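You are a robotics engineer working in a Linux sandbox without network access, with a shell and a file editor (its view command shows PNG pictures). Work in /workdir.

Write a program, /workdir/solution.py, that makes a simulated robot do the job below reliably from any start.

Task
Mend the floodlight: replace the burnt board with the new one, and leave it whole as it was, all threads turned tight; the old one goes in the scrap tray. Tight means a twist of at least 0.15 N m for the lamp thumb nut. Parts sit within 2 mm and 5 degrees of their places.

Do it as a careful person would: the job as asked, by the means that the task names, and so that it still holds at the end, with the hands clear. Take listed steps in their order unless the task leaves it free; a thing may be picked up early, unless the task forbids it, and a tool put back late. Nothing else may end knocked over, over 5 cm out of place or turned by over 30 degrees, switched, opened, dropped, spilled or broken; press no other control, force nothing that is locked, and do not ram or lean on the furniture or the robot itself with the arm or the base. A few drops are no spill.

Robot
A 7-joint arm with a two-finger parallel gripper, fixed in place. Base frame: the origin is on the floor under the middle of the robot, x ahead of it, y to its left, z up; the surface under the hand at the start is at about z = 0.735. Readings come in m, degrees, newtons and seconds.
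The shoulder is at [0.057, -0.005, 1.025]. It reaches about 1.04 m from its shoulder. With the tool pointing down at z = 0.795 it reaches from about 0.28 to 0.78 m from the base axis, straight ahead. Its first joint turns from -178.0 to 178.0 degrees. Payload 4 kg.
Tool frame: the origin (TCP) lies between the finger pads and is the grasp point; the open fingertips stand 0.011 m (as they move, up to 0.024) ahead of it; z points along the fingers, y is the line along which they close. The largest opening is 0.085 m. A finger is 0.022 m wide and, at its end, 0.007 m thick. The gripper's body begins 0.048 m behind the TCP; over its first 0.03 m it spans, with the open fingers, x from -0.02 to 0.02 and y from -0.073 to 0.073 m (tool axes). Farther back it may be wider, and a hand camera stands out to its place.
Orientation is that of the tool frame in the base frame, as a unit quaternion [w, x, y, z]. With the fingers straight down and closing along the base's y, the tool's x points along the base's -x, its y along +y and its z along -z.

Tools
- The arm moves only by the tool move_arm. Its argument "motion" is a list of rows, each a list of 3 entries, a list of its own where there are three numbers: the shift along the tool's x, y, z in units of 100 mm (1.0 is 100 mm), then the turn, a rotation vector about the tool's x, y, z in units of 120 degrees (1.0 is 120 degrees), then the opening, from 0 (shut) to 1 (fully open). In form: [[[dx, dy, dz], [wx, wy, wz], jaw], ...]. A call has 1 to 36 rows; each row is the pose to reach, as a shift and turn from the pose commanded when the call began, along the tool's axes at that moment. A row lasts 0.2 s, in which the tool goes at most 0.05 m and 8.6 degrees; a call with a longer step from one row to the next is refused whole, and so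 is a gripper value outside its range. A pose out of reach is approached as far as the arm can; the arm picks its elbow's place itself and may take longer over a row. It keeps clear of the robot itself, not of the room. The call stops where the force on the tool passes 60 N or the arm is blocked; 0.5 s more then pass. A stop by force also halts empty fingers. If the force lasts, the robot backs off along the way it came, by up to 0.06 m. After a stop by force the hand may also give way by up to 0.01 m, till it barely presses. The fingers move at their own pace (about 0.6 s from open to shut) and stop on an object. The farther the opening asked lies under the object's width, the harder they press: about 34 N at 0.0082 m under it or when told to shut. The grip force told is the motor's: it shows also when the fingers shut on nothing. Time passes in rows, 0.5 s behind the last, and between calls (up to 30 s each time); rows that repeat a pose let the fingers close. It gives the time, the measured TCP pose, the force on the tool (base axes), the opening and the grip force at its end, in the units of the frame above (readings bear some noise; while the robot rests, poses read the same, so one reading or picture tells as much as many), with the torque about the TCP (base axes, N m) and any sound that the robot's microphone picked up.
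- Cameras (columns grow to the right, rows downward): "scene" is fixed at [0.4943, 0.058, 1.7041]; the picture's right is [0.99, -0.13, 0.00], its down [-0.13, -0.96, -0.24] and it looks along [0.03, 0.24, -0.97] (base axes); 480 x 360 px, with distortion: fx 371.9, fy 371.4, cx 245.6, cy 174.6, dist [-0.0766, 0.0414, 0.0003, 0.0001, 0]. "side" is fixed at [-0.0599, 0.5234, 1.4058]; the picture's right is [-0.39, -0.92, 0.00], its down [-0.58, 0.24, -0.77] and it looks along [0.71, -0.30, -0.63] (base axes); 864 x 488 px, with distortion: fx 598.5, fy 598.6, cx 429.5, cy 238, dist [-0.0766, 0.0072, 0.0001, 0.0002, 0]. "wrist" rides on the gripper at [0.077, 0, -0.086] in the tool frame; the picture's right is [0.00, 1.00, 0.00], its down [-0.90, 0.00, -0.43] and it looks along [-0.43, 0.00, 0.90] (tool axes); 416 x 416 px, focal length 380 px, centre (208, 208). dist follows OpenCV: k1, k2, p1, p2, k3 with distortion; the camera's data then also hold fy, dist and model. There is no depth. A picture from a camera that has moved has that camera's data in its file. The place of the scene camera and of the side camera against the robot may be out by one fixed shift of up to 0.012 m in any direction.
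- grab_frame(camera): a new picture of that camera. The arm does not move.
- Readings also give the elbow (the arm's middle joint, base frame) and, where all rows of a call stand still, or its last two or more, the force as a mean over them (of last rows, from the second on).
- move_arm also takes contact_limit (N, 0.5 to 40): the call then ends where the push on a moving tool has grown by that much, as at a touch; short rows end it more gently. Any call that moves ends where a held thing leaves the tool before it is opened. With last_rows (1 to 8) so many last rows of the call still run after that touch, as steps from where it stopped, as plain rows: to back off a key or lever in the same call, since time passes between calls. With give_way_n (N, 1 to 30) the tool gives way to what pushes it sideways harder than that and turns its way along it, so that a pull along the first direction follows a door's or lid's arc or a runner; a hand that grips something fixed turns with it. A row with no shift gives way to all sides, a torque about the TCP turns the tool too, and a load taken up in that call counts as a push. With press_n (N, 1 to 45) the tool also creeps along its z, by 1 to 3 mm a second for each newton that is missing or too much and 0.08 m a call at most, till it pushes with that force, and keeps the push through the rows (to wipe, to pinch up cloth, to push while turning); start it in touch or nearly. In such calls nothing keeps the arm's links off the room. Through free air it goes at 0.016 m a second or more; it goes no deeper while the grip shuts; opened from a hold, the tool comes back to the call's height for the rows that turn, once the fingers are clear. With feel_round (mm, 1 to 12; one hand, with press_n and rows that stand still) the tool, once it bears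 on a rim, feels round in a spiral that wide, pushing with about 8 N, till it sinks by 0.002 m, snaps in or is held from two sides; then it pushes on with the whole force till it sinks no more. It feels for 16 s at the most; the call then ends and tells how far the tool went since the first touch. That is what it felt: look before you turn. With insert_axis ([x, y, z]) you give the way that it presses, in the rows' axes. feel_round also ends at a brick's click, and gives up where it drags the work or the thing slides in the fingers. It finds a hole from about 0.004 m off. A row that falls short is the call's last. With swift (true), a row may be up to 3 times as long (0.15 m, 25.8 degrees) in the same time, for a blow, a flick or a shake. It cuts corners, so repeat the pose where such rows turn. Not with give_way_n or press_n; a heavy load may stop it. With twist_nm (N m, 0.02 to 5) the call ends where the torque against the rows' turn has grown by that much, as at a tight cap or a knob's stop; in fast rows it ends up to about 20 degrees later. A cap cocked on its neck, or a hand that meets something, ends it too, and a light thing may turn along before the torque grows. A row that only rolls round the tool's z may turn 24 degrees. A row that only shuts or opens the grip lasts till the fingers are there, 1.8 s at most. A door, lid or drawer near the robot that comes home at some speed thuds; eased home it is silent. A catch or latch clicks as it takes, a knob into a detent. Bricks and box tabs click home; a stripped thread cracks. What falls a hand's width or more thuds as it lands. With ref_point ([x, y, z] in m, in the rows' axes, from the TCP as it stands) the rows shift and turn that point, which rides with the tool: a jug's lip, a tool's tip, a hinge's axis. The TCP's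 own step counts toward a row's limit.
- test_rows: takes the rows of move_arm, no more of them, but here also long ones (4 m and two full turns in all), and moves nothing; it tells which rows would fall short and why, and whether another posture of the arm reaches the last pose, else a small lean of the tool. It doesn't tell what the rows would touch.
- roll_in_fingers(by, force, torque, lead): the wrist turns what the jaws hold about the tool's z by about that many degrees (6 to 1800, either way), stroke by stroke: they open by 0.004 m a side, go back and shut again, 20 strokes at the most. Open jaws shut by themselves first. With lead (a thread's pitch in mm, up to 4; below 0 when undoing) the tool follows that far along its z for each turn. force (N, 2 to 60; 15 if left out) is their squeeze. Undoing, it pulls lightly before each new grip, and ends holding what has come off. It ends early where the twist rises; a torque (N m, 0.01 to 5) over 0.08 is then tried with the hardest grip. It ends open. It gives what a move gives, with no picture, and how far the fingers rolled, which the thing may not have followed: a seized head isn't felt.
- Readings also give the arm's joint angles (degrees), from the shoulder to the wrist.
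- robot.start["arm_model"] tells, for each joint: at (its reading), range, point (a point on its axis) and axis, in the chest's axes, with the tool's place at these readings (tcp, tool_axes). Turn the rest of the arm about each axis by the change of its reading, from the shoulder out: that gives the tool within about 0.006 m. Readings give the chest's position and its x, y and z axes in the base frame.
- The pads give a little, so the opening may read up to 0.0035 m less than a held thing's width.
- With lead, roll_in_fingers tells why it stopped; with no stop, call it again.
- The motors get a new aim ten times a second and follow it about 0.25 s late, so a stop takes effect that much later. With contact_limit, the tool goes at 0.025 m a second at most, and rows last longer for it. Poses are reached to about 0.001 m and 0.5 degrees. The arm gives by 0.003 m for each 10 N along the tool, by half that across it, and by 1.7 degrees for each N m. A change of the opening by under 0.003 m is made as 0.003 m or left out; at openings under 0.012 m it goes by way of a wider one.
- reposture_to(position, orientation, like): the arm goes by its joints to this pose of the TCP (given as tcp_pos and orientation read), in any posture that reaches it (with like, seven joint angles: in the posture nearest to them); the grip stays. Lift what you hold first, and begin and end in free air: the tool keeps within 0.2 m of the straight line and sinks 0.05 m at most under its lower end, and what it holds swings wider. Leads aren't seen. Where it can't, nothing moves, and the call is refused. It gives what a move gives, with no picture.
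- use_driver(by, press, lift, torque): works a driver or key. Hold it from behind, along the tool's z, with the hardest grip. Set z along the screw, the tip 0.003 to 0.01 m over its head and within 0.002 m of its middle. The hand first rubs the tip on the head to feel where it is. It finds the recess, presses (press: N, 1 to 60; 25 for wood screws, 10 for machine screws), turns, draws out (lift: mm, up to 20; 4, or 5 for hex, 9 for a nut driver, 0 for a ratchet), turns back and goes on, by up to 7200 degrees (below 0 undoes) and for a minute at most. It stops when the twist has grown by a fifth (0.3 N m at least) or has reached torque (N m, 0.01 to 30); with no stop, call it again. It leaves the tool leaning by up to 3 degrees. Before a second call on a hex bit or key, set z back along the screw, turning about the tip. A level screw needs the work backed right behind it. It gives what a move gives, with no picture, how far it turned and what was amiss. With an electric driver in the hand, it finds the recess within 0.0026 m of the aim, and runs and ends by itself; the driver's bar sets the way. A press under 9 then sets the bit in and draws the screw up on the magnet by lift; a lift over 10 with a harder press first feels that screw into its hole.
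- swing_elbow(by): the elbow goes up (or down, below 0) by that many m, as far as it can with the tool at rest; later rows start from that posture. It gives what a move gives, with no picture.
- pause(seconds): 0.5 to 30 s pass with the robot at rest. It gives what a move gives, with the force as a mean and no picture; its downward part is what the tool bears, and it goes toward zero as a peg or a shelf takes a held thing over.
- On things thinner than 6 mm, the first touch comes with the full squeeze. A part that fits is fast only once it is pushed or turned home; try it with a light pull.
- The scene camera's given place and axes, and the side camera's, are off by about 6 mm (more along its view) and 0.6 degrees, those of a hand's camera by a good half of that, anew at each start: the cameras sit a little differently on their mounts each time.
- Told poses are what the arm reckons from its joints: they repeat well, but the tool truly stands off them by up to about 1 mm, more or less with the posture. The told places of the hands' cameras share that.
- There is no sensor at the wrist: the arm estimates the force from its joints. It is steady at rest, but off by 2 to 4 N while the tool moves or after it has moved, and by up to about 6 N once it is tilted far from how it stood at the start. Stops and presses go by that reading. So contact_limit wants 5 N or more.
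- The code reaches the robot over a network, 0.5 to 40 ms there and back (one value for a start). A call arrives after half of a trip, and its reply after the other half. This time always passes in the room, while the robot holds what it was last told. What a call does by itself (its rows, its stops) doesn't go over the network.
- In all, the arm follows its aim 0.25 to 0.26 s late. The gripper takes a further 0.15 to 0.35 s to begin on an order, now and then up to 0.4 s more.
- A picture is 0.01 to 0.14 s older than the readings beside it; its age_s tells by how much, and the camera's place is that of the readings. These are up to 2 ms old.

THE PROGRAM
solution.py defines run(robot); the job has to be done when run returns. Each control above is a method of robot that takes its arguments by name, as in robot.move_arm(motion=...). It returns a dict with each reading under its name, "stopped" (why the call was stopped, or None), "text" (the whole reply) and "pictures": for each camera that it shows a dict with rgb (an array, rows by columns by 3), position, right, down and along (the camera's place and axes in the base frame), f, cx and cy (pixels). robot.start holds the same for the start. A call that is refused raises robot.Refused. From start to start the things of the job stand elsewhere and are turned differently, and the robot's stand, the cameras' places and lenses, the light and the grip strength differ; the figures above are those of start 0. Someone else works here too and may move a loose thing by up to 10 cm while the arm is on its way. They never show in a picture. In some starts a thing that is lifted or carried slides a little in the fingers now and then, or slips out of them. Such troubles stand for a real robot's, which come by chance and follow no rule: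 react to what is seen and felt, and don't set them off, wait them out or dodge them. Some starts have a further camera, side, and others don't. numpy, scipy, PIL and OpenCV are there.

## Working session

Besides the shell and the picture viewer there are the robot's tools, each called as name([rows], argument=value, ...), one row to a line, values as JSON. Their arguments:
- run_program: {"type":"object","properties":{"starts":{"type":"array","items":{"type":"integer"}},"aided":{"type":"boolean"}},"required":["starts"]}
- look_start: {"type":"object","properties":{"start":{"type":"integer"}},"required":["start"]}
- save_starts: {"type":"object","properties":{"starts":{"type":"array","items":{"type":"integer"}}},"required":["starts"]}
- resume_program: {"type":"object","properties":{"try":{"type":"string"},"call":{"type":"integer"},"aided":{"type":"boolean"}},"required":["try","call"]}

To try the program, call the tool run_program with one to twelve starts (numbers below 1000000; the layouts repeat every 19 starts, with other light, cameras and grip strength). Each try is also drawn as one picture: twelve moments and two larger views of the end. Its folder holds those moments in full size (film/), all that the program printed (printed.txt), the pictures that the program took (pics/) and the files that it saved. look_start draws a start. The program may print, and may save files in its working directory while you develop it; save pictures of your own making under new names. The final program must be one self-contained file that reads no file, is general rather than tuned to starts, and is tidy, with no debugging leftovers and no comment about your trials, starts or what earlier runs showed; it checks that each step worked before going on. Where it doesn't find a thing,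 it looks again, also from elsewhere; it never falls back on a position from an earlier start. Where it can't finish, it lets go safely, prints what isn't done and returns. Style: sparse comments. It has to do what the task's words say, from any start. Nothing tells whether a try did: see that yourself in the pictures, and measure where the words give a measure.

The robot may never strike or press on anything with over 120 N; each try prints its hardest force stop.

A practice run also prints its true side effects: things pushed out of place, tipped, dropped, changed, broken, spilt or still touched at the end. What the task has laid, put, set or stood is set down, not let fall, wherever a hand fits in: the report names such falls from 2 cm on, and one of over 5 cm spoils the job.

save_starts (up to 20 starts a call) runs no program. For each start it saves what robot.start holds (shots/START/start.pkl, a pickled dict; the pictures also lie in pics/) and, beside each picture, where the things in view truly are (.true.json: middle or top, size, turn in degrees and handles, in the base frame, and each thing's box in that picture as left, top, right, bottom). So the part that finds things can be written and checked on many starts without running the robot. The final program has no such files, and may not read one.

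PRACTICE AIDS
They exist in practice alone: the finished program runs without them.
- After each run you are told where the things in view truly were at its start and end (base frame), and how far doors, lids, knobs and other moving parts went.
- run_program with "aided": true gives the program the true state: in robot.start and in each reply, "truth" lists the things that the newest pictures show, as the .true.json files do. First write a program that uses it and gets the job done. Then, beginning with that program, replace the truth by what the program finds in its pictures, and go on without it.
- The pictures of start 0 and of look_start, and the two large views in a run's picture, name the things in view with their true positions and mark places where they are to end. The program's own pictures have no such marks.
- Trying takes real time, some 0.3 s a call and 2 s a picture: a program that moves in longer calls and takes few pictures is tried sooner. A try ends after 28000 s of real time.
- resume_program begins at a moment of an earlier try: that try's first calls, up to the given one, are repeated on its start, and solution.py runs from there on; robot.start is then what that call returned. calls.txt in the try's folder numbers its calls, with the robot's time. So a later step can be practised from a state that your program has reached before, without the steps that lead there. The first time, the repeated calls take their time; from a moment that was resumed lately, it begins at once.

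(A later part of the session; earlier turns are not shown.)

run_program(starts=[140,141,142,143,144,145])

```text
start 140: the program ran to its end; ended at 850 s after 365 calls; force stops 0; side effects: none; picture: runs/039_start140/film.png
truly, at the start (base frame, m): new board middle [0.345, 0.601, 0.749], turned -40.0 degrees; spacer plate middle [0.47, 0.4, 0.78], turned -45.0 degrees; reflector block middle [0.47, 0.4, 0.792], turned -45.0 degrees; cover pane middle [0.47, 0.4, 0.804], turned -45.0 degrees; front frame middle [0.47, 0.4, 0.811], turned -45.0 degrees; lamp thumb nut middle [0.435, 0.435, 0.822], turned -45.0 degrees; lamp thumb nut middle [0.506, 0.364, 0.822], turned -45.0 degrees; burnt board middle [0.47, 0.4, 0.775], turned -45.0 degrees; scrap tray top [0.614, 0.331, 0.739], turned -41.0 degrees
truly, at the end (base frame, m): new board middle [0.471, 0.4, 0.775], turned -45.0 degrees; spacer plate middle [0.471, 0.399, 0.78], turned -45.0 degrees; reflector block middle [0.471, 0.399, 0.792], turned -45.0 degrees; cover pane middle [0.471, 0.399, 0.804], turned -45.0 degrees; front frame middle [0.471, 0.399, 0.811], turned -45.0 degrees; lamp thumb nut middle [0.435, 0.435, 0.822], turned 52.0 degrees; lamp thumb nut middle [0.506, 0.364, 0.822], turned 56.0 degrees; burnt board middle [0.614, 0.33, 0.741], turned -132.0 degrees; scrap tray top [0.614, 0.332, 0.739], turned -41.0 degrees; scrap tray middle [0.614, 0.332, 0.747], turned -41.0 degrees; leaflet middle [0.742, 0.554, 0.868], turned -53.0 degrees; ribbed parts rest middle [0.277, 0.521, 0.741], turned -40.0 degrees
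truly, parts that move: blue shipping box right side turns from 90 (shut) to 0 (open) degrees: 0 at the start, 0 to 0 on the way, 0 at the end; blue shipping box right back ear turns from 90 (shut) to 0 (open) degrees: 0 at the start, 0 to 0 on the way, 0 at the end; blue shipping box right lid wing turns from 90 (shut) to 0 (open) degrees: 0 at the start, 0 to 0 on the way, 0 at the end; blue shipping box right front ear turns from 90 (shut) to 0 (open) degrees: -0 at the start, -0 to -0 on the way, -0 at the end; blue shipping box inner wall turns from 90 (shut) to 0 (open) degrees: -0 at the start, -0 to -0 on the way, -0 at the end; blue shipping box front wall turns from 90 (shut) to 0 (open) degrees: -0 at the start, -0 to -0 on the way, -0 at the end
done: find the things
done: take off the thumb nut
done: take off the thumb nut
done: take off the front frame
done: take off the cover pane
done: take off the reflector block
done: take off the spacer plate
done: lay the burnt board in the scrap tray
done: put on the new board
done: put on the spacer plate
done: put on the reflector block
done: put on the cover pane
done: put on the front frame
done: screw the thumb nut tight
done: screw the thumb nut tight
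The floodlight is mended.

start 141: the program ran to its end; ended at 832 s after 368 calls; force stops 0; side effects: none; picture: runs/039_start141/film.png
truly, at the start (base frame, m): new board middle [0.453, 0.436, 0.749], turned -44.0 degrees; spacer plate middle [0.541, 0.258, 0.78], turned -45.0 degrees; reflector block middle [0.541, 0.258, 0.792], turned -45.0 degrees; cover pane middle [0.541, 0.258, 0.804], turned -45.0 degrees; front frame middle [0.541, 0.258, 0.811], turned -45.0 degrees; lamp thumb nut middle [0.506, 0.293, 0.822], turned -45.0 degrees; lamp thumb nut middle [0.576, 0.223, 0.822], turned -45.0 degrees; burnt board middle [0.541, 0.258, 0.775], turned -45.0 degrees; scrap tray top [0.652, 0.113, 0.739], turned -27.0 degrees; scrap tray middle [0.652, 0.113, 0.747], turned -27.0 degrees
truly, at the end (base frame, m): new board middle [0.542, 0.258, 0.775], turned -45.0 degrees; spacer plate middle [0.541, 0.259, 0.78], turned -45.0 degrees; reflector block middle [0.542, 0.258, 0.792], turned -45.0 degrees; cover pane middle [0.542, 0.258, 0.804], turned -45.0 degrees; front frame middle [0.542, 0.258, 0.811], turned -45.0 degrees; lamp thumb nut middle [0.506, 0.293, 0.822], turned 60.0 degrees; lamp thumb nut middle [0.576, 0.223, 0.822], turned 47.0 degrees; burnt board middle [0.651, 0.112, 0.741], turned -117.0 degrees; scrap tray top [0.652, 0.113, 0.739], turned -27.0 degrees; scrap tray middle [0.652, 0.113, 0.747], turned -27.0 degrees; leaflet middle [0.807, 0.41, 0.868], turned -50.0 degrees; ribbed parts rest middle [0.38, 0.361, 0.741], turned -44.0 degrees
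truly, parts that move: blue shipping box right side turns from 90 (shut) to 0 (open) degrees: 0 at the start, 0 to 0 on the way, 0 at the end; blue shipping box right back ear turns from 90 (shut) to 0 (open) degrees: 0 at the start, 0 to 0 on the way, 0 at the end; blue shipping box right lid wing turns from 90 (shut) to 0 (open) degrees: 0 at the start, 0 to 0 on the way, 0 at the end; blue shipping box right front ear turns from 90 (shut) to 0 (open) degrees: -0 at the start, -0 to -0 on the way, -0 at the end; blue shipping box inner wall turns from 90 (shut) to 0 (open) degrees: -0 at the start, -0 to -0 on the way, -0 at the end
done: find the things
done: take off the thumb nut
done: take off the thumb nut
done: take off the front frame
done: take off the cover pane
done: take off the reflector block
done: take off the spacer plate
done: lay the burnt board in the scrap tray
done: put on the new board
done: put on the spacer plate
done: put on the reflector block
done: put on the cover pane
done: put on the front frame
done: screw the thumb nut tight
done: screw the thumb nut tight
The floodlight is mended.

start 142: the program ran to its end; ended at 853 s after 373 calls; force stops 0; side effects: none; picture: runs/039_start142/film.png
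truly, at the start (base frame, m): new board middle [0.489, 0.436, 0.749], turned -57.0 degrees; spacer plate middle [0.541, 0.258, 0.78], turned -45.0 degrees; reflector block middle [0.541, 0.258, 0.792], turned -45.0 degrees; cover pane middle [0.541, 0.258, 0.804], turned -45.0 degrees; front frame middle [0.541, 0.258, 0.811], turned -45.0 degrees; lamp thumb nut middle [0.506, 0.293, 0.822], turned -45.0 degrees; lamp thumb nut middle [0.576, 0.223, 0.822], turned -45.0 degrees; burnt board middle [0.541, 0.258, 0.775], turned -45.0 degrees; scrap tray top [0.663, 0.167, 0.739], turned -62.0 degrees; o-ring tin middle [0.272, 0.47, 0.744], turned -37.0 degrees; blue shipping box right front ear middle [0.159, 0.483, 0.736], turned to -0.0 degrees (shut 90.0, open 0.0); blue shipping box right side middle [0.221, 0.545, 0.736], turned to 0.0 degrees (shut 90.0, open 0.0); ribbed parts rest middle [0.401, 0.379, 0.741], turned -57.0 degrees; spare cell case middle [0.35, 0.548, 0.744], turned -49.0 degrees; blue shipping box right back ear middle [0.281, 0.605, 0.736], turned to 0.0 degrees (shut 90.0, open 0.0); blue shipping box wall top middle [0.059, 0.547, 0.736], turned to -0.0 degrees (shut 90.0, open 0.0)
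truly, at the end (base frame, m): new board middle [0.541, 0.259, 0.775], turned -45.0 degrees; spacer plate middle [0.541, 0.259, 0.78], turned -45.0 degrees; reflector block middle [0.541, 0.258, 0.792], turned -45.0 degrees; cover pane middle [0.541, 0.258, 0.804], turned -45.0 degrees; front frame middle [0.541, 0.257, 0.811], turned -45.0 degrees; lamp thumb nut middle [0.506, 0.293, 0.822], turned 50.0 degrees; lamp thumb nut middle [0.576, 0.223, 0.822], turned 42.0 degrees; burnt board middle [0.662, 0.166, 0.741], turned -152.0 degrees; scrap tray top [0.663, 0.167, 0.739], turned -62.0 degrees; scrap tray middle [0.663, 0.167, 0.747], turned -62.0 degrees; leaflet middle [0.731, 0.466, 0.868], turned -42.0 degrees; ribbed parts rest middle [0.401, 0.379, 0.741], turned -57.0 degrees
truly, parts that move: blue shipping box right front ear turns from 90 (shut) to 0 (open) degrees: -0 at the start, -0 to -0 on the way, -0 at the end; blue shipping box right side turns from 90 (shut) to 0 (open) degrees: 0 at the start, 0 to 0 on the way, 0 at the end; blue shipping box right back ear turns from 90 (shut) to 0 (open) degrees: 0 at the start, 0 to 0 on the way, 0 at the end; blue shipping box wall top turns from 90 (shut) to 0 (open) degrees: -0 at the start, -0 to -0 on the way, -0 at the end; blue shipping box right lid wing turns from 90 (shut) to 0 (open) degrees: 0 at the start, 0 to 0 on the way, 0 at the end
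done: find the things
done: take off the thumb nut
done: take off the thumb nut
done: take off the front frame
done: take off the cover pane
done: take off the reflector block
done: take off the spacer plate
done: lay the burnt board in the scrap tray
done: put on the new board
done: put on the spacer plate
done: put on the reflector block
done: put on the cover pane
done: put on the front frame
done: screw the thumb nut tight
done: screw the thumb nut tight
The floodlight is mended.

start 143: the program ran to its end; ended at 832 s after 370 calls; force stops 0; side effects: none; picture: runs/039_start143/film.png
truly, at the start (base frame, m): new board middle [0.378, 0.568, 0.749], turned -42.0 degrees; spacer plate middle [0.435, 0.364, 0.78], turned -45.0 degrees; reflector block middle [0.435, 0.364, 0.792], turned -45.0 degrees; cover pane middle [0.435, 0.364, 0.804], turned -45.0 degrees; front frame middle [0.435, 0.364, 0.811], turned -45.0 degrees; lamp thumb nut middle [0.4, 0.4, 0.822], turned -45.0 degrees; lamp thumb nut middle [0.47, 0.329, 0.822], turned -45.0 degrees; burnt board middle [0.435, 0.364, 0.775], turned -45.0 degrees; scrap tray top [0.507, 0.226, 0.739], turned -32.0 degrees; scrap tray middle [0.507, 0.226, 0.747], turned -32.0 degrees; ribbed parts rest middle [0.308, 0.489, 0.741], turned -42.0 degrees; leaflet middle [0.72, 0.497, 0.868], turned -52.0 degrees
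truly, at the end (base frame, m): new board middle [0.435, 0.364, 0.775], turned -45.0 degrees; spacer plate middle [0.435, 0.364, 0.78], turned -46.0 degrees; reflector block middle [0.435, 0.365, 0.792], turned -45.0 degrees; cover pane middle [0.434, 0.364, 0.804], turned -45.0 degrees; front frame middle [0.434, 0.364, 0.811], turned -45.0 degrees; lamp thumb nut middle [0.4, 0.4, 0.822], turned 52.0 degrees; lamp thumb nut middle [0.47, 0.329, 0.822], turned 53.0 degrees; burnt board middle [0.507, 0.226, 0.741], turned -122.0 degrees; scrap tray top [0.507, 0.227, 0.739], turned -32.0 degrees; scrap tray middle [0.507, 0.227, 0.747], turned -32.0 degrees; ribbed parts rest middle [0.308, 0.49, 0.741], turned -42.0 degrees; leaflet middle [0.72, 0.497, 0.868], turned -52.0 degrees
truly, parts that move: blue shipping box right side turns from 90 (shut) to 0 (open) degrees: 0 at the start, 0 to 0 on the way, 0 at the end; blue shipping box right back ear turns from 90 (shut) to 0 (open) degrees: 0 at the start, 0 to 0 on the way, 0 at the end; blue shipping box right front ear turns from 90 (shut) to 0 (open) degrees: -0 at the start, -0 to -0 on the way, -0 at the end; blue shipping box right lid wing turns from 90 (shut) to 0 (open) degrees: 0 at the start, 0 to 0 on the way, 0 at the end
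done: find the things
done: take off the thumb nut
done: take off the thumb nut
done: take off the front frame
done: take off the cover pane
done: take off the reflector block
done: take off the spacer plate
done: lay the burnt board in the scrap tray
done: put on the new board
done: put on the spacer plate
done: put on the reflector block
done: put on the cover pane
done: put on the front frame
done: screw the thumb nut tight
done: screw the thumb nut tight
The floodlight is mended.

start 144: the program ran to its end; ended at 872 s after 378 calls; force stops 0; side effects: none; picture: runs/039_start144/film.png
truly, at the start (base frame, m): new board middle [0.389, 0.547, 0.749], turned -53.0 degrees; spacer plate middle [0.506, 0.364, 0.78], turned -45.0 degrees; reflector block middle [0.506, 0.364, 0.792], turned -45.0 degrees; cover pane middle [0.506, 0.364, 0.804], turned -45.0 degrees; front frame middle [0.506, 0.364, 0.811], turned -45.0 degrees; lamp thumb nut middle [0.47, 0.4, 0.822], turned -45.0 degrees; lamp thumb nut middle [0.541, 0.329, 0.822], turned -45.0 degrees; burnt board middle [0.506, 0.364, 0.775], turned -45.0 degrees; scrap tray top [0.709, 0.261, 0.739], turned -24.0 degrees; blue shipping box right front ear middle [0.123, 0.589, 0.736], turned to -0.0 degrees (shut 90.0, open 0.0); o-ring tin middle [0.237, 0.576, 0.744], turned -37.0 degrees; ribbed parts rest middle [0.306, 0.483, 0.741], turned -53.0 degrees; blue shipping box inner wall middle [0.004, 0.634, 0.736], turned to -0.0 degrees (shut 90.0, open 0.0); blue shipping box right side middle [0.185, 0.651, 0.736], turned to 0.0 degrees (shut 90.0, open 0.0); blue shipping box wall top middle [0.023, 0.653, 0.736], turned to -0.0 degrees (shut 90.0, open 0.0); blue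 shipping box front wall middle [0.043, 0.672, 0.736], turned to -0.0 degrees (shut 90.0, open 0.0)
truly, at the end (base frame, m): new board middle [0.506, 0.365, 0.775], turned -45.0 degrees; spacer plate middle [0.506, 0.364, 0.78], turned -45.0 degrees; reflector block middle [0.506, 0.364, 0.792], turned -45.0 degrees; cover pane middle [0.506, 0.364, 0.804], turned -45.0 degrees; front frame middle [0.506, 0.364, 0.811], turned -45.0 degrees; lamp thumb nut middle [0.47, 0.4, 0.822], turned 52.0 degrees; lamp thumb nut middle [0.541, 0.329, 0.822], turned 48.0 degrees; burnt board middle [0.71, 0.263, 0.741], turned -114.0 degrees; scrap tray top [0.709, 0.262, 0.739], turned -24.0 degrees; scrap tray middle [0.709, 0.262, 0.747], turned -24.0 degrees; leaflet middle [0.671, 0.633, 0.868], turned -52.0 degrees; ribbed parts rest middle [0.306, 0.483, 0.741], turned -53.0 degrees
truly, parts that move: blue shipping box right front ear turns from 90 (shut) to 0 (open) degrees: -0 at the start, -0 to -0 on the way, -0 at the end; blue shipping box inner wall turns from 90 (shut) to 0 (open) degrees: -0 at the start, -0 to -0 on the way, -0 at the end; blue shipping box right side turns from 90 (shut) to 0 (open) degrees: 0 at the start, 0 to 0 on the way, 0 at the end; blue shipping box wall top turns from 90 (shut) to 0 (open) degrees: -0 at the start, -0 to -0 on the way, -0 at the end; blue shipping box front wall turns from 90 (shut) to 0 (open) degrees: -0 at the start, -0 to -0 on the way, -0 at the end; blue shipping box right back ear turns from 90 (shut) to 0 (open) degrees: 0 at the start, 0 to 0 on the way, 0 at the end; blue shipping box right lid wing turns from 90 (shut) to 0 (open) degrees: 0 at the start, 0 to 0 on the way, 0 at the end
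done: find the things
done: take off the thumb nut
done: take off the thumb nut
done: take off the front frame
done: take off the cover pane
done: take off the reflector block
done: take off the spacer plate
done: lay the burnt board in the scrap tray
done: put on the new board
done: put on the spacer plate
done: put on the reflector block
done: put on the cover pane
done: put on the front frame
done: screw the thumb nut tight
done: screw the thumb nut tight
The floodlight is mended.

start 145: the program ran to its end; ended at 852 s after 372 calls; force stops 0; side effects: none; picture: runs/039_start145/film.png
truly, at the start (base frame, m): new board middle [0.395, 0.629, 0.749], turned -26.0 degrees; spacer plate middle [0.47, 0.4, 0.78], turned -45.0 degrees; reflector block middle [0.47, 0.4, 0.792], turned -45.0 degrees; cover pane middle [0.47, 0.4, 0.804], turned -45.0 degrees; front frame middle [0.47, 0.4, 0.811], turned -45.0 degrees; lamp thumb nut middle [0.435, 0.435, 0.822], turned -45.0 degrees; lamp thumb nut middle [0.506, 0.364, 0.822], turned -45.0 degrees; burnt board middle [0.47, 0.4, 0.775], turned -45.0 degrees; scrap tray top [0.573, 0.301, 0.739], turned -52.0 degrees; scrap tray middle [0.573, 0.301, 0.747], turned -52.0 degrees
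truly, at the end (base frame, m): new board middle [0.471, 0.4, 0.775], turned -45.0 degrees; spacer plate middle [0.471, 0.399, 0.78], turned -45.0 degrees; reflector block middle [0.471, 0.399, 0.792], turned -45.0 degrees; cover pane middle [0.471, 0.399, 0.804], turned -45.0 degrees; front frame middle [0.471, 0.399, 0.811], turned -45.0 degrees; lamp thumb nut middle [0.435, 0.435, 0.822], turned 45.0 degrees; lamp thumb nut middle [0.506, 0.364, 0.822], turned 45.0 degrees; burnt board middle [0.574, 0.3, 0.741], turned -142.0 degrees; scrap tray top [0.574, 0.301, 0.739], turned -52.0 degrees; scrap tray middle [0.574, 0.301, 0.747], turned -52.0 degrees; ribbed parts rest middle [0.35, 0.535, 0.741], turned -26.0 degrees; leaflet middle [0.615, 0.673, 0.868], turned -40.0 degrees
truly, parts that move: blue shipping box right side turns from 90 (shut) to 0 (open) degrees: 0 at the start, 0 to 0 on the way, 0 at the end; blue shipping box right back ear turns from 90 (shut) to 0 (open) degrees: 0 at the start, 0 to 0 on the way, 0 at the end; blue shipping box right front ear turns from 90 (shut) to 0 (open) degrees: -0 at the start, -0 to -0 on the way, -0 at the end; blue shipping box right lid wing turns from 90 (shut) to 0 (open) degrees: 0 at the start, 0 to 0 on the way, 0 at the end
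done: find the things
done: take off the thumb nut
done: take off the thumb nut
done: take off the front frame
done: take off the cover pane
done: take off the reflector block
done: take off the spacer plate
done: lay the burnt board in the scrap tray
done: put on the new board
done: put on the spacer plate
done: put on the reflector block
done: put on the cover pane
done: put on the front frame
done: screw the thumb nut tight
done: screw the thumb nut tight
The floodlight is mended.
```

View /workdir/runs/039_start145/film.png

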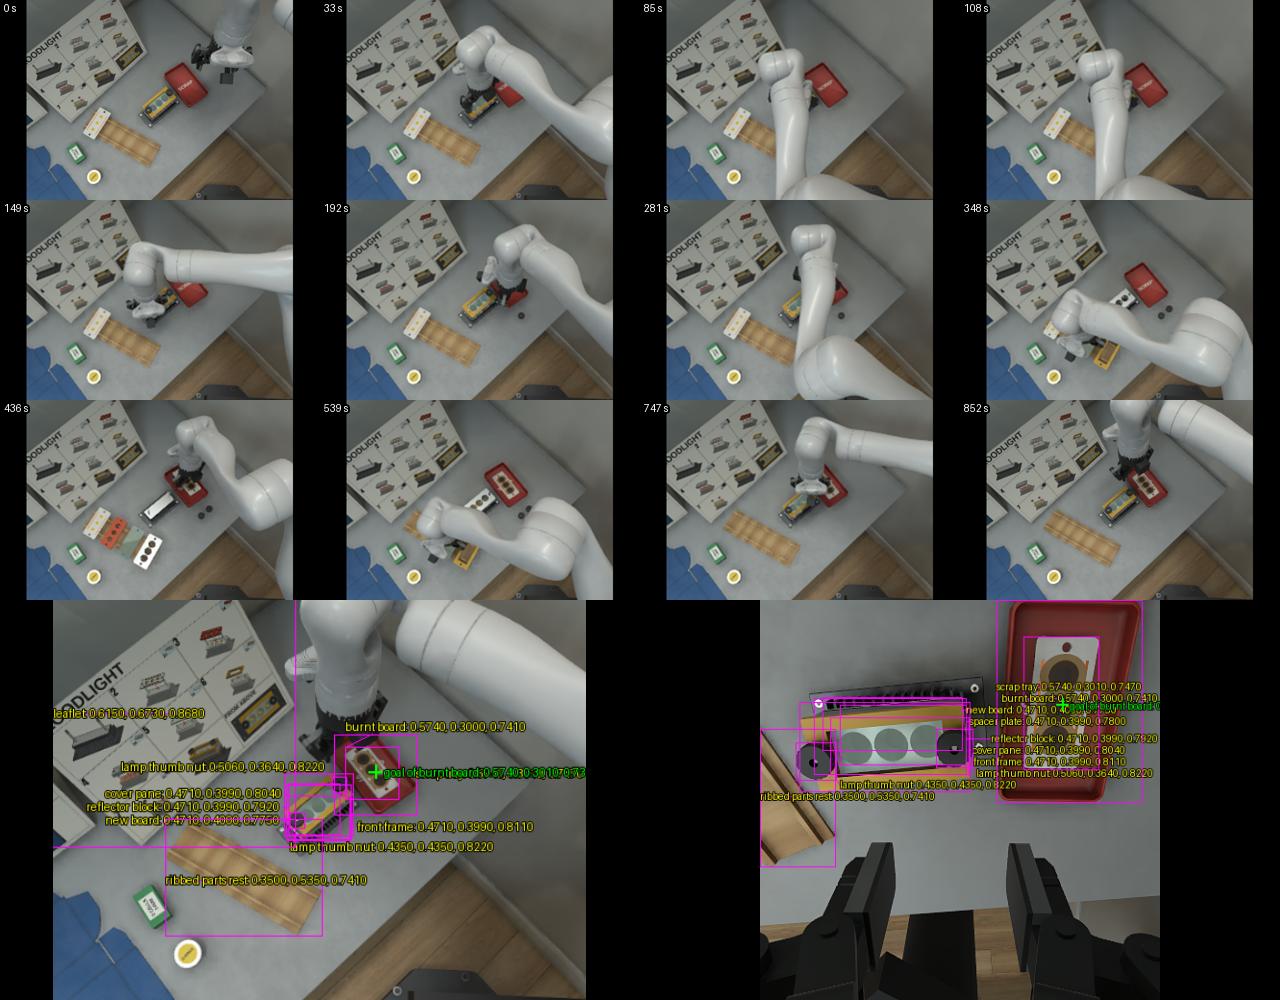

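run_program(starts=[146,147,148,149,150,151])

```text
start 146: the program ran to its end; ended at 831 s after 364 calls; force stops 0; side effects: none; picture: runs/040_start146/film.png
truly, at the start (base frame, m): new board middle [0.502, 0.453, 0.749], turned -58.0 degrees; spacer plate middle [0.506, 0.293, 0.78], turned -45.0 degrees; reflector block middle [0.506, 0.293, 0.792], turned -45.0 degrees; cover pane middle [0.506, 0.293, 0.804], turned -45.0 degrees; front frame middle [0.506, 0.293, 0.811], turned -45.0 degrees; lamp thumb nut middle [0.47, 0.329, 0.822], turned -45.0 degrees; lamp thumb nut middle [0.541, 0.258, 0.822], turned -45.0 degrees; burnt board middle [0.506, 0.293, 0.775], turned -45.0 degrees; scrap tray top [0.539, 0.144, 0.739], turned 89.0 degrees; scrap tray middle [0.539, 0.144, 0.747], turned 89.0 degrees
truly, at the end (base frame, m): new board middle [0.507, 0.294, 0.775], turned -45.0 degrees; spacer plate middle [0.506, 0.293, 0.78], turned -45.0 degrees; reflector block middle [0.507, 0.294, 0.792], turned -45.0 degrees; cover pane middle [0.506, 0.294, 0.804], turned -45.0 degrees; front frame middle [0.506, 0.294, 0.811], turned -45.0 degrees; lamp thumb nut middle [0.47, 0.329, 0.822], turned 46.0 degrees; lamp thumb nut middle [0.541, 0.258, 0.822], turned 51.0 degrees; burnt board middle [0.538, 0.144, 0.741], turned 179.0 degrees; scrap tray top [0.539, 0.144, 0.739], turned 89.0 degrees; scrap tray middle [0.539, 0.144, 0.747], turned 89.0 degrees; ribbed parts rest middle [0.413, 0.398, 0.741], turned -58.0 degrees; leaflet middle [0.773, 0.461, 0.868], turned -40.0 degrees
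truly, parts that move: blue shipping box right side turns from 90 (shut) to 0 (open) degrees: 0 at the start, 0 to 0 on the way, 0 at the end; blue shipping box right back ear turns from 90 (shut) to 0 (open) degrees: 0 at the start, 0 to 0 on the way, 0 at the end; blue shipping box right lid wing turns from 90 (shut) to 0 (open) degrees: 0 at the start, 0 to 0 on the way, 0 at the end; blue shipping box right front ear turns from 90 (shut) to 0 (open) degrees: -0 at the start, -0 to -0 on the way, -0 at the end
done: find the things
done: take off the thumb nut
done: take off the thumb nut
done: take off the front frame
done: take off the cover pane
done: take off the reflector block
done: take off the spacer plate
done: lay the burnt board in the scrap tray
done: put on the new board
done: put on the spacer plate
done: put on the reflector block
done: put on the cover pane
done: put on the front frame
done: screw the thumb nut tight
done: screw the thumb nut tight
The floodlight is mended.

start 147: the program ran to its end; ended at 838 s after 368 calls; force stops 0; side effects: none; picture: runs/040_start147/film.png
truly, at the start (base frame, m): new board middle [0.429, 0.593, 0.749], turned -40.0 degrees; spacer plate middle [0.506, 0.435, 0.78], turned -45.0 degrees; reflector block middle [0.506, 0.435, 0.792], turned -45.0 degrees; cover pane middle [0.506, 0.435, 0.804], turned -45.0 degrees; front frame middle [0.506, 0.435, 0.811], turned -45.0 degrees; lamp thumb nut middle [0.47, 0.47, 0.822], turned -45.0 degrees; lamp thumb nut middle [0.541, 0.4, 0.822], turned -45.0 degrees; burnt board middle [0.506, 0.435, 0.775], turned -45.0 degrees; scrap tray top [0.587, 0.314, 0.739], turned -42.0 degrees; ribbed parts rest middle [0.361, 0.513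, 0.741], turned -40.0 degrees; o-ring tin middle [0.237, 0.647, 0.744], turned -37.0 degrees; scrap tray middle [0.587, 0.314, 0.747], turned -42.0 degrees
truly, at the end (base frame, m): new board middle [0.505, 0.435, 0.775], turned -45.0 degrees; spacer plate middle [0.506, 0.435, 0.78], turned -45.0 degrees; reflector block middle [0.506, 0.435, 0.792], turned -45.0 degrees; cover pane middle [0.506, 0.435, 0.804], turned -45.0 degrees; front frame middle [0.505, 0.434, 0.811], turned -45.0 degrees; lamp thumb nut middle [0.47, 0.47, 0.822], turned 46.0 degrees; lamp thumb nut middle [0.541, 0.4, 0.822], turned 50.0 degrees; burnt board middle [0.587, 0.314, 0.741], turned -132.0 degrees; scrap tray top [0.587, 0.315, 0.739], turned -42.0 degrees; scrap tray middle [0.587, 0.315, 0.747], turned -42.0 degrees; leaflet middle [0.655, 0.653, 0.868], turned -49.0 degrees; ribbed parts rest middle [0.361, 0.513, 0.741], turned -40.0 degrees
truly, parts that move: blue shipping box right lid wing turns from 90 (shut) to 0 (open) degrees: 0 at the start, 0 to 0 on the way, 0 at the end; blue shipping box inner wall turns from 90 (shut) to 0 (open) degrees: -0 at the start, -0 to -0 on the way, -0 at the end; blue shipping box wall top turns from 90 (shut) to 0 (open) degrees: -0 at the start, -0 to -0 on the way, -0 at the end; blue shipping box front wall turns from 90 (shut) to 0 (open) degrees: -0 at the start, -0 to -0 on the way, -0 at the end; blue shipping box back wall turns from 90 (shut) to 0 (open) degrees: -0 at the start, -0 to -0 on the way, -0 at the end
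done: find the things
done: take off the thumb nut
done: take off the thumb nut
done: take off the front frame
done: take off the cover pane
done: take off the reflector block
done: take off the spacer plate
done: lay the burnt board in the scrap tray
done: put on the new board
done: put on the spacer plate
done: put on the reflector block
done: put on the cover pane
done: put on the front frame
done: screw the thumb nut tight
done: screw the thumb nut tight
The floodlight is mended.

start 148: the program ran to its end; ended at 841 s after 373 calls; force stops 0; side effects: none; picture: runs/040_start148/film.png
truly, at the start (base frame, m): new board middle [0.458, 0.596, 0.749], turned -41.0 degrees; spacer plate middle [0.506, 0.435, 0.78], turned -45.0 degrees; reflector block middle [0.506, 0.435, 0.792], turned -45.0 degrees; cover pane middle [0.506, 0.435, 0.804], turned -45.0 degrees; front frame middle [0.506, 0.435, 0.811], turned -45.0 degrees; lamp thumb nut middle [0.47, 0.47, 0.822], turned -45.0 degrees; lamp thumb nut middle [0.541, 0.4, 0.822], turned -45.0 degrees; burnt board middle [0.506, 0.435, 0.775], turned -45.0 degrees; scrap tray top [0.695, 0.304, 0.739], turned -46.0 degrees
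truly, at the end (base frame, m): new board middle [0.506, 0.436, 0.775], turned -45.0 degrees; spacer plate middle [0.506, 0.435, 0.78], turned -45.0 degrees; reflector block middle [0.506, 0.435, 0.792], turned -45.0 degrees; cover pane middle [0.506, 0.435, 0.804], turned -45.0 degrees; front frame middle [0.506, 0.435, 0.811], turned -45.0 degrees; lamp thumb nut middle [0.47, 0.47, 0.822], turned 39.0 degrees; lamp thumb nut middle [0.541, 0.4, 0.822], turned 59.0 degrees; burnt board middle [0.695, 0.305, 0.741], turned -136.0 degrees; scrap tray top [0.695, 0.305, 0.739], turned -46.0 degrees; scrap tray middle [0.695, 0.305, 0.747], turned -46.0 degrees; ribbed parts rest middle [0.389, 0.518, 0.741], turned -41.0 degrees; leaflet middle [0.768, 0.578, 0.868], turned -58.0 degrees
truly, parts that move: blue shipping box right side turns from 90 (shut) to 0 (open) degrees: 0 at the start, 0 to 0 on the way, 0 at the end; blue shipping box right back ear turns from 90 (shut) to 0 (open) degrees: 0 at the start, 0 to 0 on the way, 0 at the end; blue shipping box right lid wing turns from 90 (shut) to 0 (open) degrees: 0 at the start, 0 to 0 on the way, 0 at the end; blue shipping box right front ear turns from 90 (shut) to 0 (open) degrees: -0 at the start, -0 to -0 on the way, -0 at the end
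done: find the things
done: take off the thumb nut
done: take off the thumb nut
done: take off the front frame
done: take off the cover pane
done: take off the reflector block
done: take off the spacer plate
done: lay the burnt board in the scrap tray
done: put on the new board
done: put on the spacer plate
done: put on the reflector block
done: put on the cover pane
done: put on the front frame
done: screw the thumb nut tight
done: screw the thumb nut tight
The floodlight is mended.

start 149: the program ran to its end; ended at 864 s after 365 calls; force stops 0; side effects: none; picture: runs/040_start149/film.png
truly, at the start (base frame, m): new board middle [0.501, 0.526, 0.749], turned -37.0 degrees; spacer plate middle [0.612, 0.329, 0.78], turned -45.0 degrees; reflector block middle [0.612, 0.329, 0.792], turned -45.0 degrees; cover pane middle [0.612, 0.329, 0.804], turned -45.0 degrees; front frame middle [0.612, 0.329, 0.811], turned -45.0 degrees; lamp thumb nut middle [0.576, 0.364, 0.822], turned -45.0 degrees; lamp thumb nut middle [0.647, 0.293, 0.822], turned -45.0 degrees; burnt board middle [0.612, 0.329, 0.775], turned -45.0 degrees; scrap tray top [0.715, 0.214, 0.739], turned -60.0 degrees; ribbed parts rest middle [0.438, 0.442, 0.741], turned -37.0 degrees; o-ring tin middle [0.343, 0.541, 0.744], turned -37.0 degrees
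truly, at the end (base frame, m): new board middle [0.612, 0.33, 0.775], turned -45.0 degrees; spacer plate middle [0.612, 0.329, 0.78], turned -45.0 degrees; reflector block middle [0.612, 0.33, 0.792], turned -45.0 degrees; cover pane middle [0.612, 0.329, 0.804], turned -45.0 degrees; front frame middle [0.612, 0.33, 0.811], turned -45.0 degrees; lamp thumb nut middle [0.576, 0.364, 0.822], turned 51.0 degrees; lamp thumb nut middle [0.647, 0.293, 0.822], turned 41.0 degrees; burnt board middle [0.715, 0.215, 0.741], turned -150.0 degrees; scrap tray top [0.715, 0.214, 0.739], turned -60.0 degrees; scrap tray middle [0.715, 0.214, 0.747], turned -60.0 degrees; ribbed parts rest middle [0.438, 0.442, 0.741], turned -37.0 degrees; leaflet middle [0.78, 0.607, 0.868], turned -54.0 degrees
truly, parts that move: blue shipping box right side turns from 90 (shut) to 0 (open) degrees: 0 at the start, 0 to 0 on the way, 0 at the end; blue shipping box right back ear turns from 90 (shut) to 0 (open) degrees: 0 at the start, 0 to 0 on the way, 0 at the end; blue shipping box right lid wing turns from 90 (shut) to 0 (open) degrees: 0 at the start, 0 to 0 on the way, 0 at the end; blue shipping box right front ear turns from 90 (shut) to 0 (open) degrees: -0 at the start, -0 to -0 on the way, -0 at the end; blue shipping box inner wall turns from 90 (shut) to 0 (open) degrees: -0 at the start, -0 to -0 on the way, -0 at the end
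done: find the things
done: take off the thumb nut
done: take off the thumb nut
done: take off the front frame
done: take off the cover pane
done: take off the reflector block
done: take off the spacer plate
done: lay the burnt board in the scrap tray
done: put on the new board
done: put on the spacer plate
done: put on the reflector block
done: put on the cover pane
done: put on the front frame
done: screw the thumb nut tight
done: screw the thumb nut tight
The floodlight is mended.

start 150: the program ran to its end; ended at 865 s after 379 calls; force stops 0; side effects: none; picture: runs/040_start150/film.png
truly, at the start (base frame, m): new board middle [0.465, 0.643, 0.749], turned -35.0 degrees; spacer plate middle [0.541, 0.47, 0.78], turned -45.0 degrees; reflector block middle [0.541, 0.47, 0.792], turned -45.0 degrees; cover pane middle [0.541, 0.47, 0.804], turned -45.0 degrees; front frame middle [0.541, 0.47, 0.811], turned -45.0 degrees; lamp thumb nut middle [0.506, 0.506, 0.822], turned -45.0 degrees; lamp thumb nut middle [0.576, 0.435, 0.822], turned -45.0 degrees; burnt board middle [0.541, 0.47, 0.775], turned -45.0 degrees; scrap tray top [0.689, 0.32, 0.739], turned -98.0 degrees; blue shipping box right front ear middle [0.159, 0.695, 0.736], turned to -0.0 degrees (shut 90.0, open 0.0); blue shipping box inner wall middle [0.04, 0.74, 0.736], turned to -0.0 degrees (shut 90.0, open 0.0); blue shipping box wall top middle [0.059, 0.759, 0.736], turned to -0.0 degrees (shut 90.0, open 0.0); o-ring tin middle [0.272, 0.682, 0.744], turned -37.0 degrees; blue shipping box front wall middle [0.078, 0.778, 0.736], turned to -0.0 degrees (shut 90.0, open 0.0); blue shipping box right side middle [0.221, 0.757, 0.736], turned to 0.0 degrees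 (shut 90.0, open 0.0); ribbed parts rest middle [0.404, 0.557, 0.741], turned -35.0 degrees
truly, at the end (base frame, m): new board middle [0.541, 0.471, 0.775], turned -45.0 degrees; spacer plate middle [0.541, 0.471, 0.78], turned -45.0 degrees; reflector block middle [0.541, 0.471, 0.792], turned -45.0 degrees; cover pane middle [0.541, 0.471, 0.804], turned -45.0 degrees; front frame middle [0.54, 0.471, 0.811], turned -45.0 degrees; lamp thumb nut middle [0.506, 0.506, 0.822], turned 43.0 degrees; lamp thumb nut middle [0.576, 0.435, 0.822], turned 54.0 degrees; burnt board middle [0.687, 0.32, 0.741], turned -9.0 degrees; scrap tray top [0.689, 0.321, 0.739], turned -98.0 degrees; scrap tray middle [0.689, 0.321, 0.747], turned -98.0 degrees; ribbed parts rest middle [0.405, 0.557, 0.741], turned -35.0 degrees; leaflet middle [0.777, 0.68, 0.868], turned -44.0 degrees
truly, parts that move: blue shipping box right front ear turns from 90 (shut) to 0 (open) degrees: -0 at the start, -0 to -0 on the way, -0 at the end; blue shipping box inner wall turns from 90 (shut) to 0 (open) degrees: -0 at the start, -0 to -0 on the way, -0 at the end; blue shipping box wall top turns from 90 (shut) to 0 (open) degrees: -0 at the start, -0 to -0 on the way, -0 at the end; blue shipping box front wall turns from 90 (shut) to 0 (open) degrees: -0 at the start, -0 to -0 on the way, -0 at the end; blue shipping box right side turns from 90 (shut) to 0 (open) degrees: 0 at the start, 0 to 0 on the way, 0 at the end; blue shipping box right back ear turns from 90 (shut) to 0 (open) degrees: 0 at the start, 0 to 0 on the way, 0 at the end; blue shipping box right lid wing turns from 90 (shut) to 0 (open) degrees: 0 at the start, 0 to 0 on the way, 0 at the end
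done: find the things
done: take off the thumb nut
done: take off the thumb nut
done: take off the front frame
done: take off the cover pane
done: take off the reflector block
done: take off the spacer plate
done: lay the burnt board in the scrap tray
Looking again: the new board slipped out of the fingers.
done: put on the new board
done: put on the spacer plate
done: put on the reflector block
done: put on the cover pane
done: put on the front frame
done: screw the thumb nut tight
done: screw the thumb nut tight
The floodlight is mended.

start 151: the program ran to its end; ended at 835 s after 378 calls; force stops 0; side effects: none; picture: runs/040_start151/film.png
truly, at the start (base frame, m): new board middle [0.39, 0.409, 0.749], turned -62.0 degrees; spacer plate middle [0.47, 0.258, 0.78], turned -45.0 degrees; reflector block middle [0.47, 0.258, 0.792], turned -45.0 degrees; cover pane middle [0.47, 0.258, 0.804], turned -45.0 degrees; front frame middle [0.47, 0.258, 0.811], turned -45.0 degrees; lamp thumb nut middle [0.435, 0.293, 0.822], turned -45.0 degrees; lamp thumb nut middle [0.506, 0.223, 0.822], turned -45.0 degrees; burnt board middle [0.47, 0.258, 0.775], turned -45.0 degrees; scrap tray top [0.607, 0.177, 0.739], turned -42.0 degrees; ribbed parts rest middle [0.297, 0.36, 0.741], turned -62.0 degrees; scrap tray middle [0.607, 0.177, 0.747], turned -42.0 degrees; spare cell case middle [0.279, 0.548, 0.744], turned -49.0 degrees
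truly, at the end (base frame, m): new board middle [0.47, 0.259, 0.775], turned -45.0 degrees; spacer plate middle [0.471, 0.257, 0.78], turned -45.0 degrees; reflector block middle [0.47, 0.258, 0.792], turned -45.0 degrees; cover pane middle [0.47, 0.258, 0.804], turned -45.0 degrees; front frame middle [0.47, 0.258, 0.811], turned -45.0 degrees; lamp thumb nut middle [0.435, 0.293, 0.822], turned 61.0 degrees; lamp thumb nut middle [0.506, 0.223, 0.822], turned 50.0 degrees; burnt board middle [0.607, 0.178, 0.741], turned -132.0 degrees; scrap tray top [0.608, 0.177, 0.739], turned -42.0 degrees; scrap tray middle [0.608, 0.177, 0.747], turned -42.0 degrees; ribbed parts rest middle [0.297, 0.361, 0.741], turned -62.0 degrees; leaflet middle [0.686, 0.497, 0.868], turned -49.0 degrees
truly, parts that move: blue shipping box right side turns from 90 (shut) to 0 (open) degrees: 0 at the start, 0 to 0 on the way, 0 at the end; blue shipping box right lid wing turns from 90 (shut) to 0 (open) degrees: 0 at the start, 0 to 0 on the way, 0 at the end; blue shipping box right front ear turns from 90 (shut) to 0 (open) degrees: -0 at the start, -0 to -0 on the way, -0 at the end; blue shipping box inner wall turns from 90 (shut) to 0 (open) degrees: -0 at the start, -0 to -0 on the way, -0 at the end; blue shipping box wall top turns from 90 (shut) to 0 (open) degrees: -0 at the start, -0 to -0 on the way, -0 at the end; blue shipping box front wall turns from 90 (shut) to 0 (open) degrees: -0 at the start, -0 to -0 on the way, -0 at the end
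done: find the things
done: take off the thumb nut
done: take off the thumb nut
done: take off the front frame
done: take off the cover pane
done: take off the reflector block
done: take off the spacer plate
done: lay the burnt board in the scrap tray
done: put on the new board
done: put on the spacer plate
done: put on the reflector block
done: put on the cover pane
done: put on the front frame
done: screw the thumb nut tight
done: screw the thumb nut tight
The floodlight is mended.
```

```bash
cd /workdir && ls runs/040_start150 && head -5 runs/040_start150/calls.txt | cut -c1-220; for d in runs/039_* runs/040_*; do echo "$d: $(grep -c roll_in $d/calls.txt)"; grep roll_in $d/calls.txt | cut -c1-260; done; grep -n -i "left the tool\|thud\|stopped" runs/040_start150/calls.txt | cut -c1-220 | head
```

```text
calls.txt
film
film.png
pics
printed.txt
solution.py
1 11.2 s reposture_to
2 12.9 s move_arm
3 14.8 s move_arm
4 14.8 s grab_frame
5 16.4 s move_arm
runs/039_start140: 3
317 696.6 s roll_in_fingers
358 828.0 s roll_in_fingers
359 843.7 s roll_in_fingers
runs/039_start141: 2
315 691.7 s roll_in_fingers
363 828.3 s roll_in_fingers
runs/039_start142: 2
317 705.2 s roll_in_fingers
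368 848.1 s roll_in_fingers
runs/039_start143: 2
320 699.7 s roll_in_fingers
365 828.6 s roll_in_fingers
runs/039_start144: 2
324 719.7 s roll_in_fingers
372 866.2 s roll_in_fingers
runs/039_start145: 2
314 706.7 s roll_in_fingers
367 848.2 s roll_in_fingers
runs/040_start146: 2
312 694.8 s roll_in_fingers
359 826.4 s roll_in_fingers
runs/040_start147: 2
316 695.3 s roll_in_fingers
363 833.8 s roll_in_fingers
runs/040_start148: 2
321 698.5 s roll_in_fingers
368 837.0 s roll_in_fingers
runs/040_start149: 3
312 703.5 s roll_in_fingers
313 719.4 s roll_in_fingers
360 859.7 s roll_in_fingers
runs/040_start150: 2
327 720.9 s roll_in_fingers
374 860.8 s roll_in_fingers
runs/040_start151: 2
326 698.7 s roll_in_fingers
373 830.7 s roll_in_fingers
```

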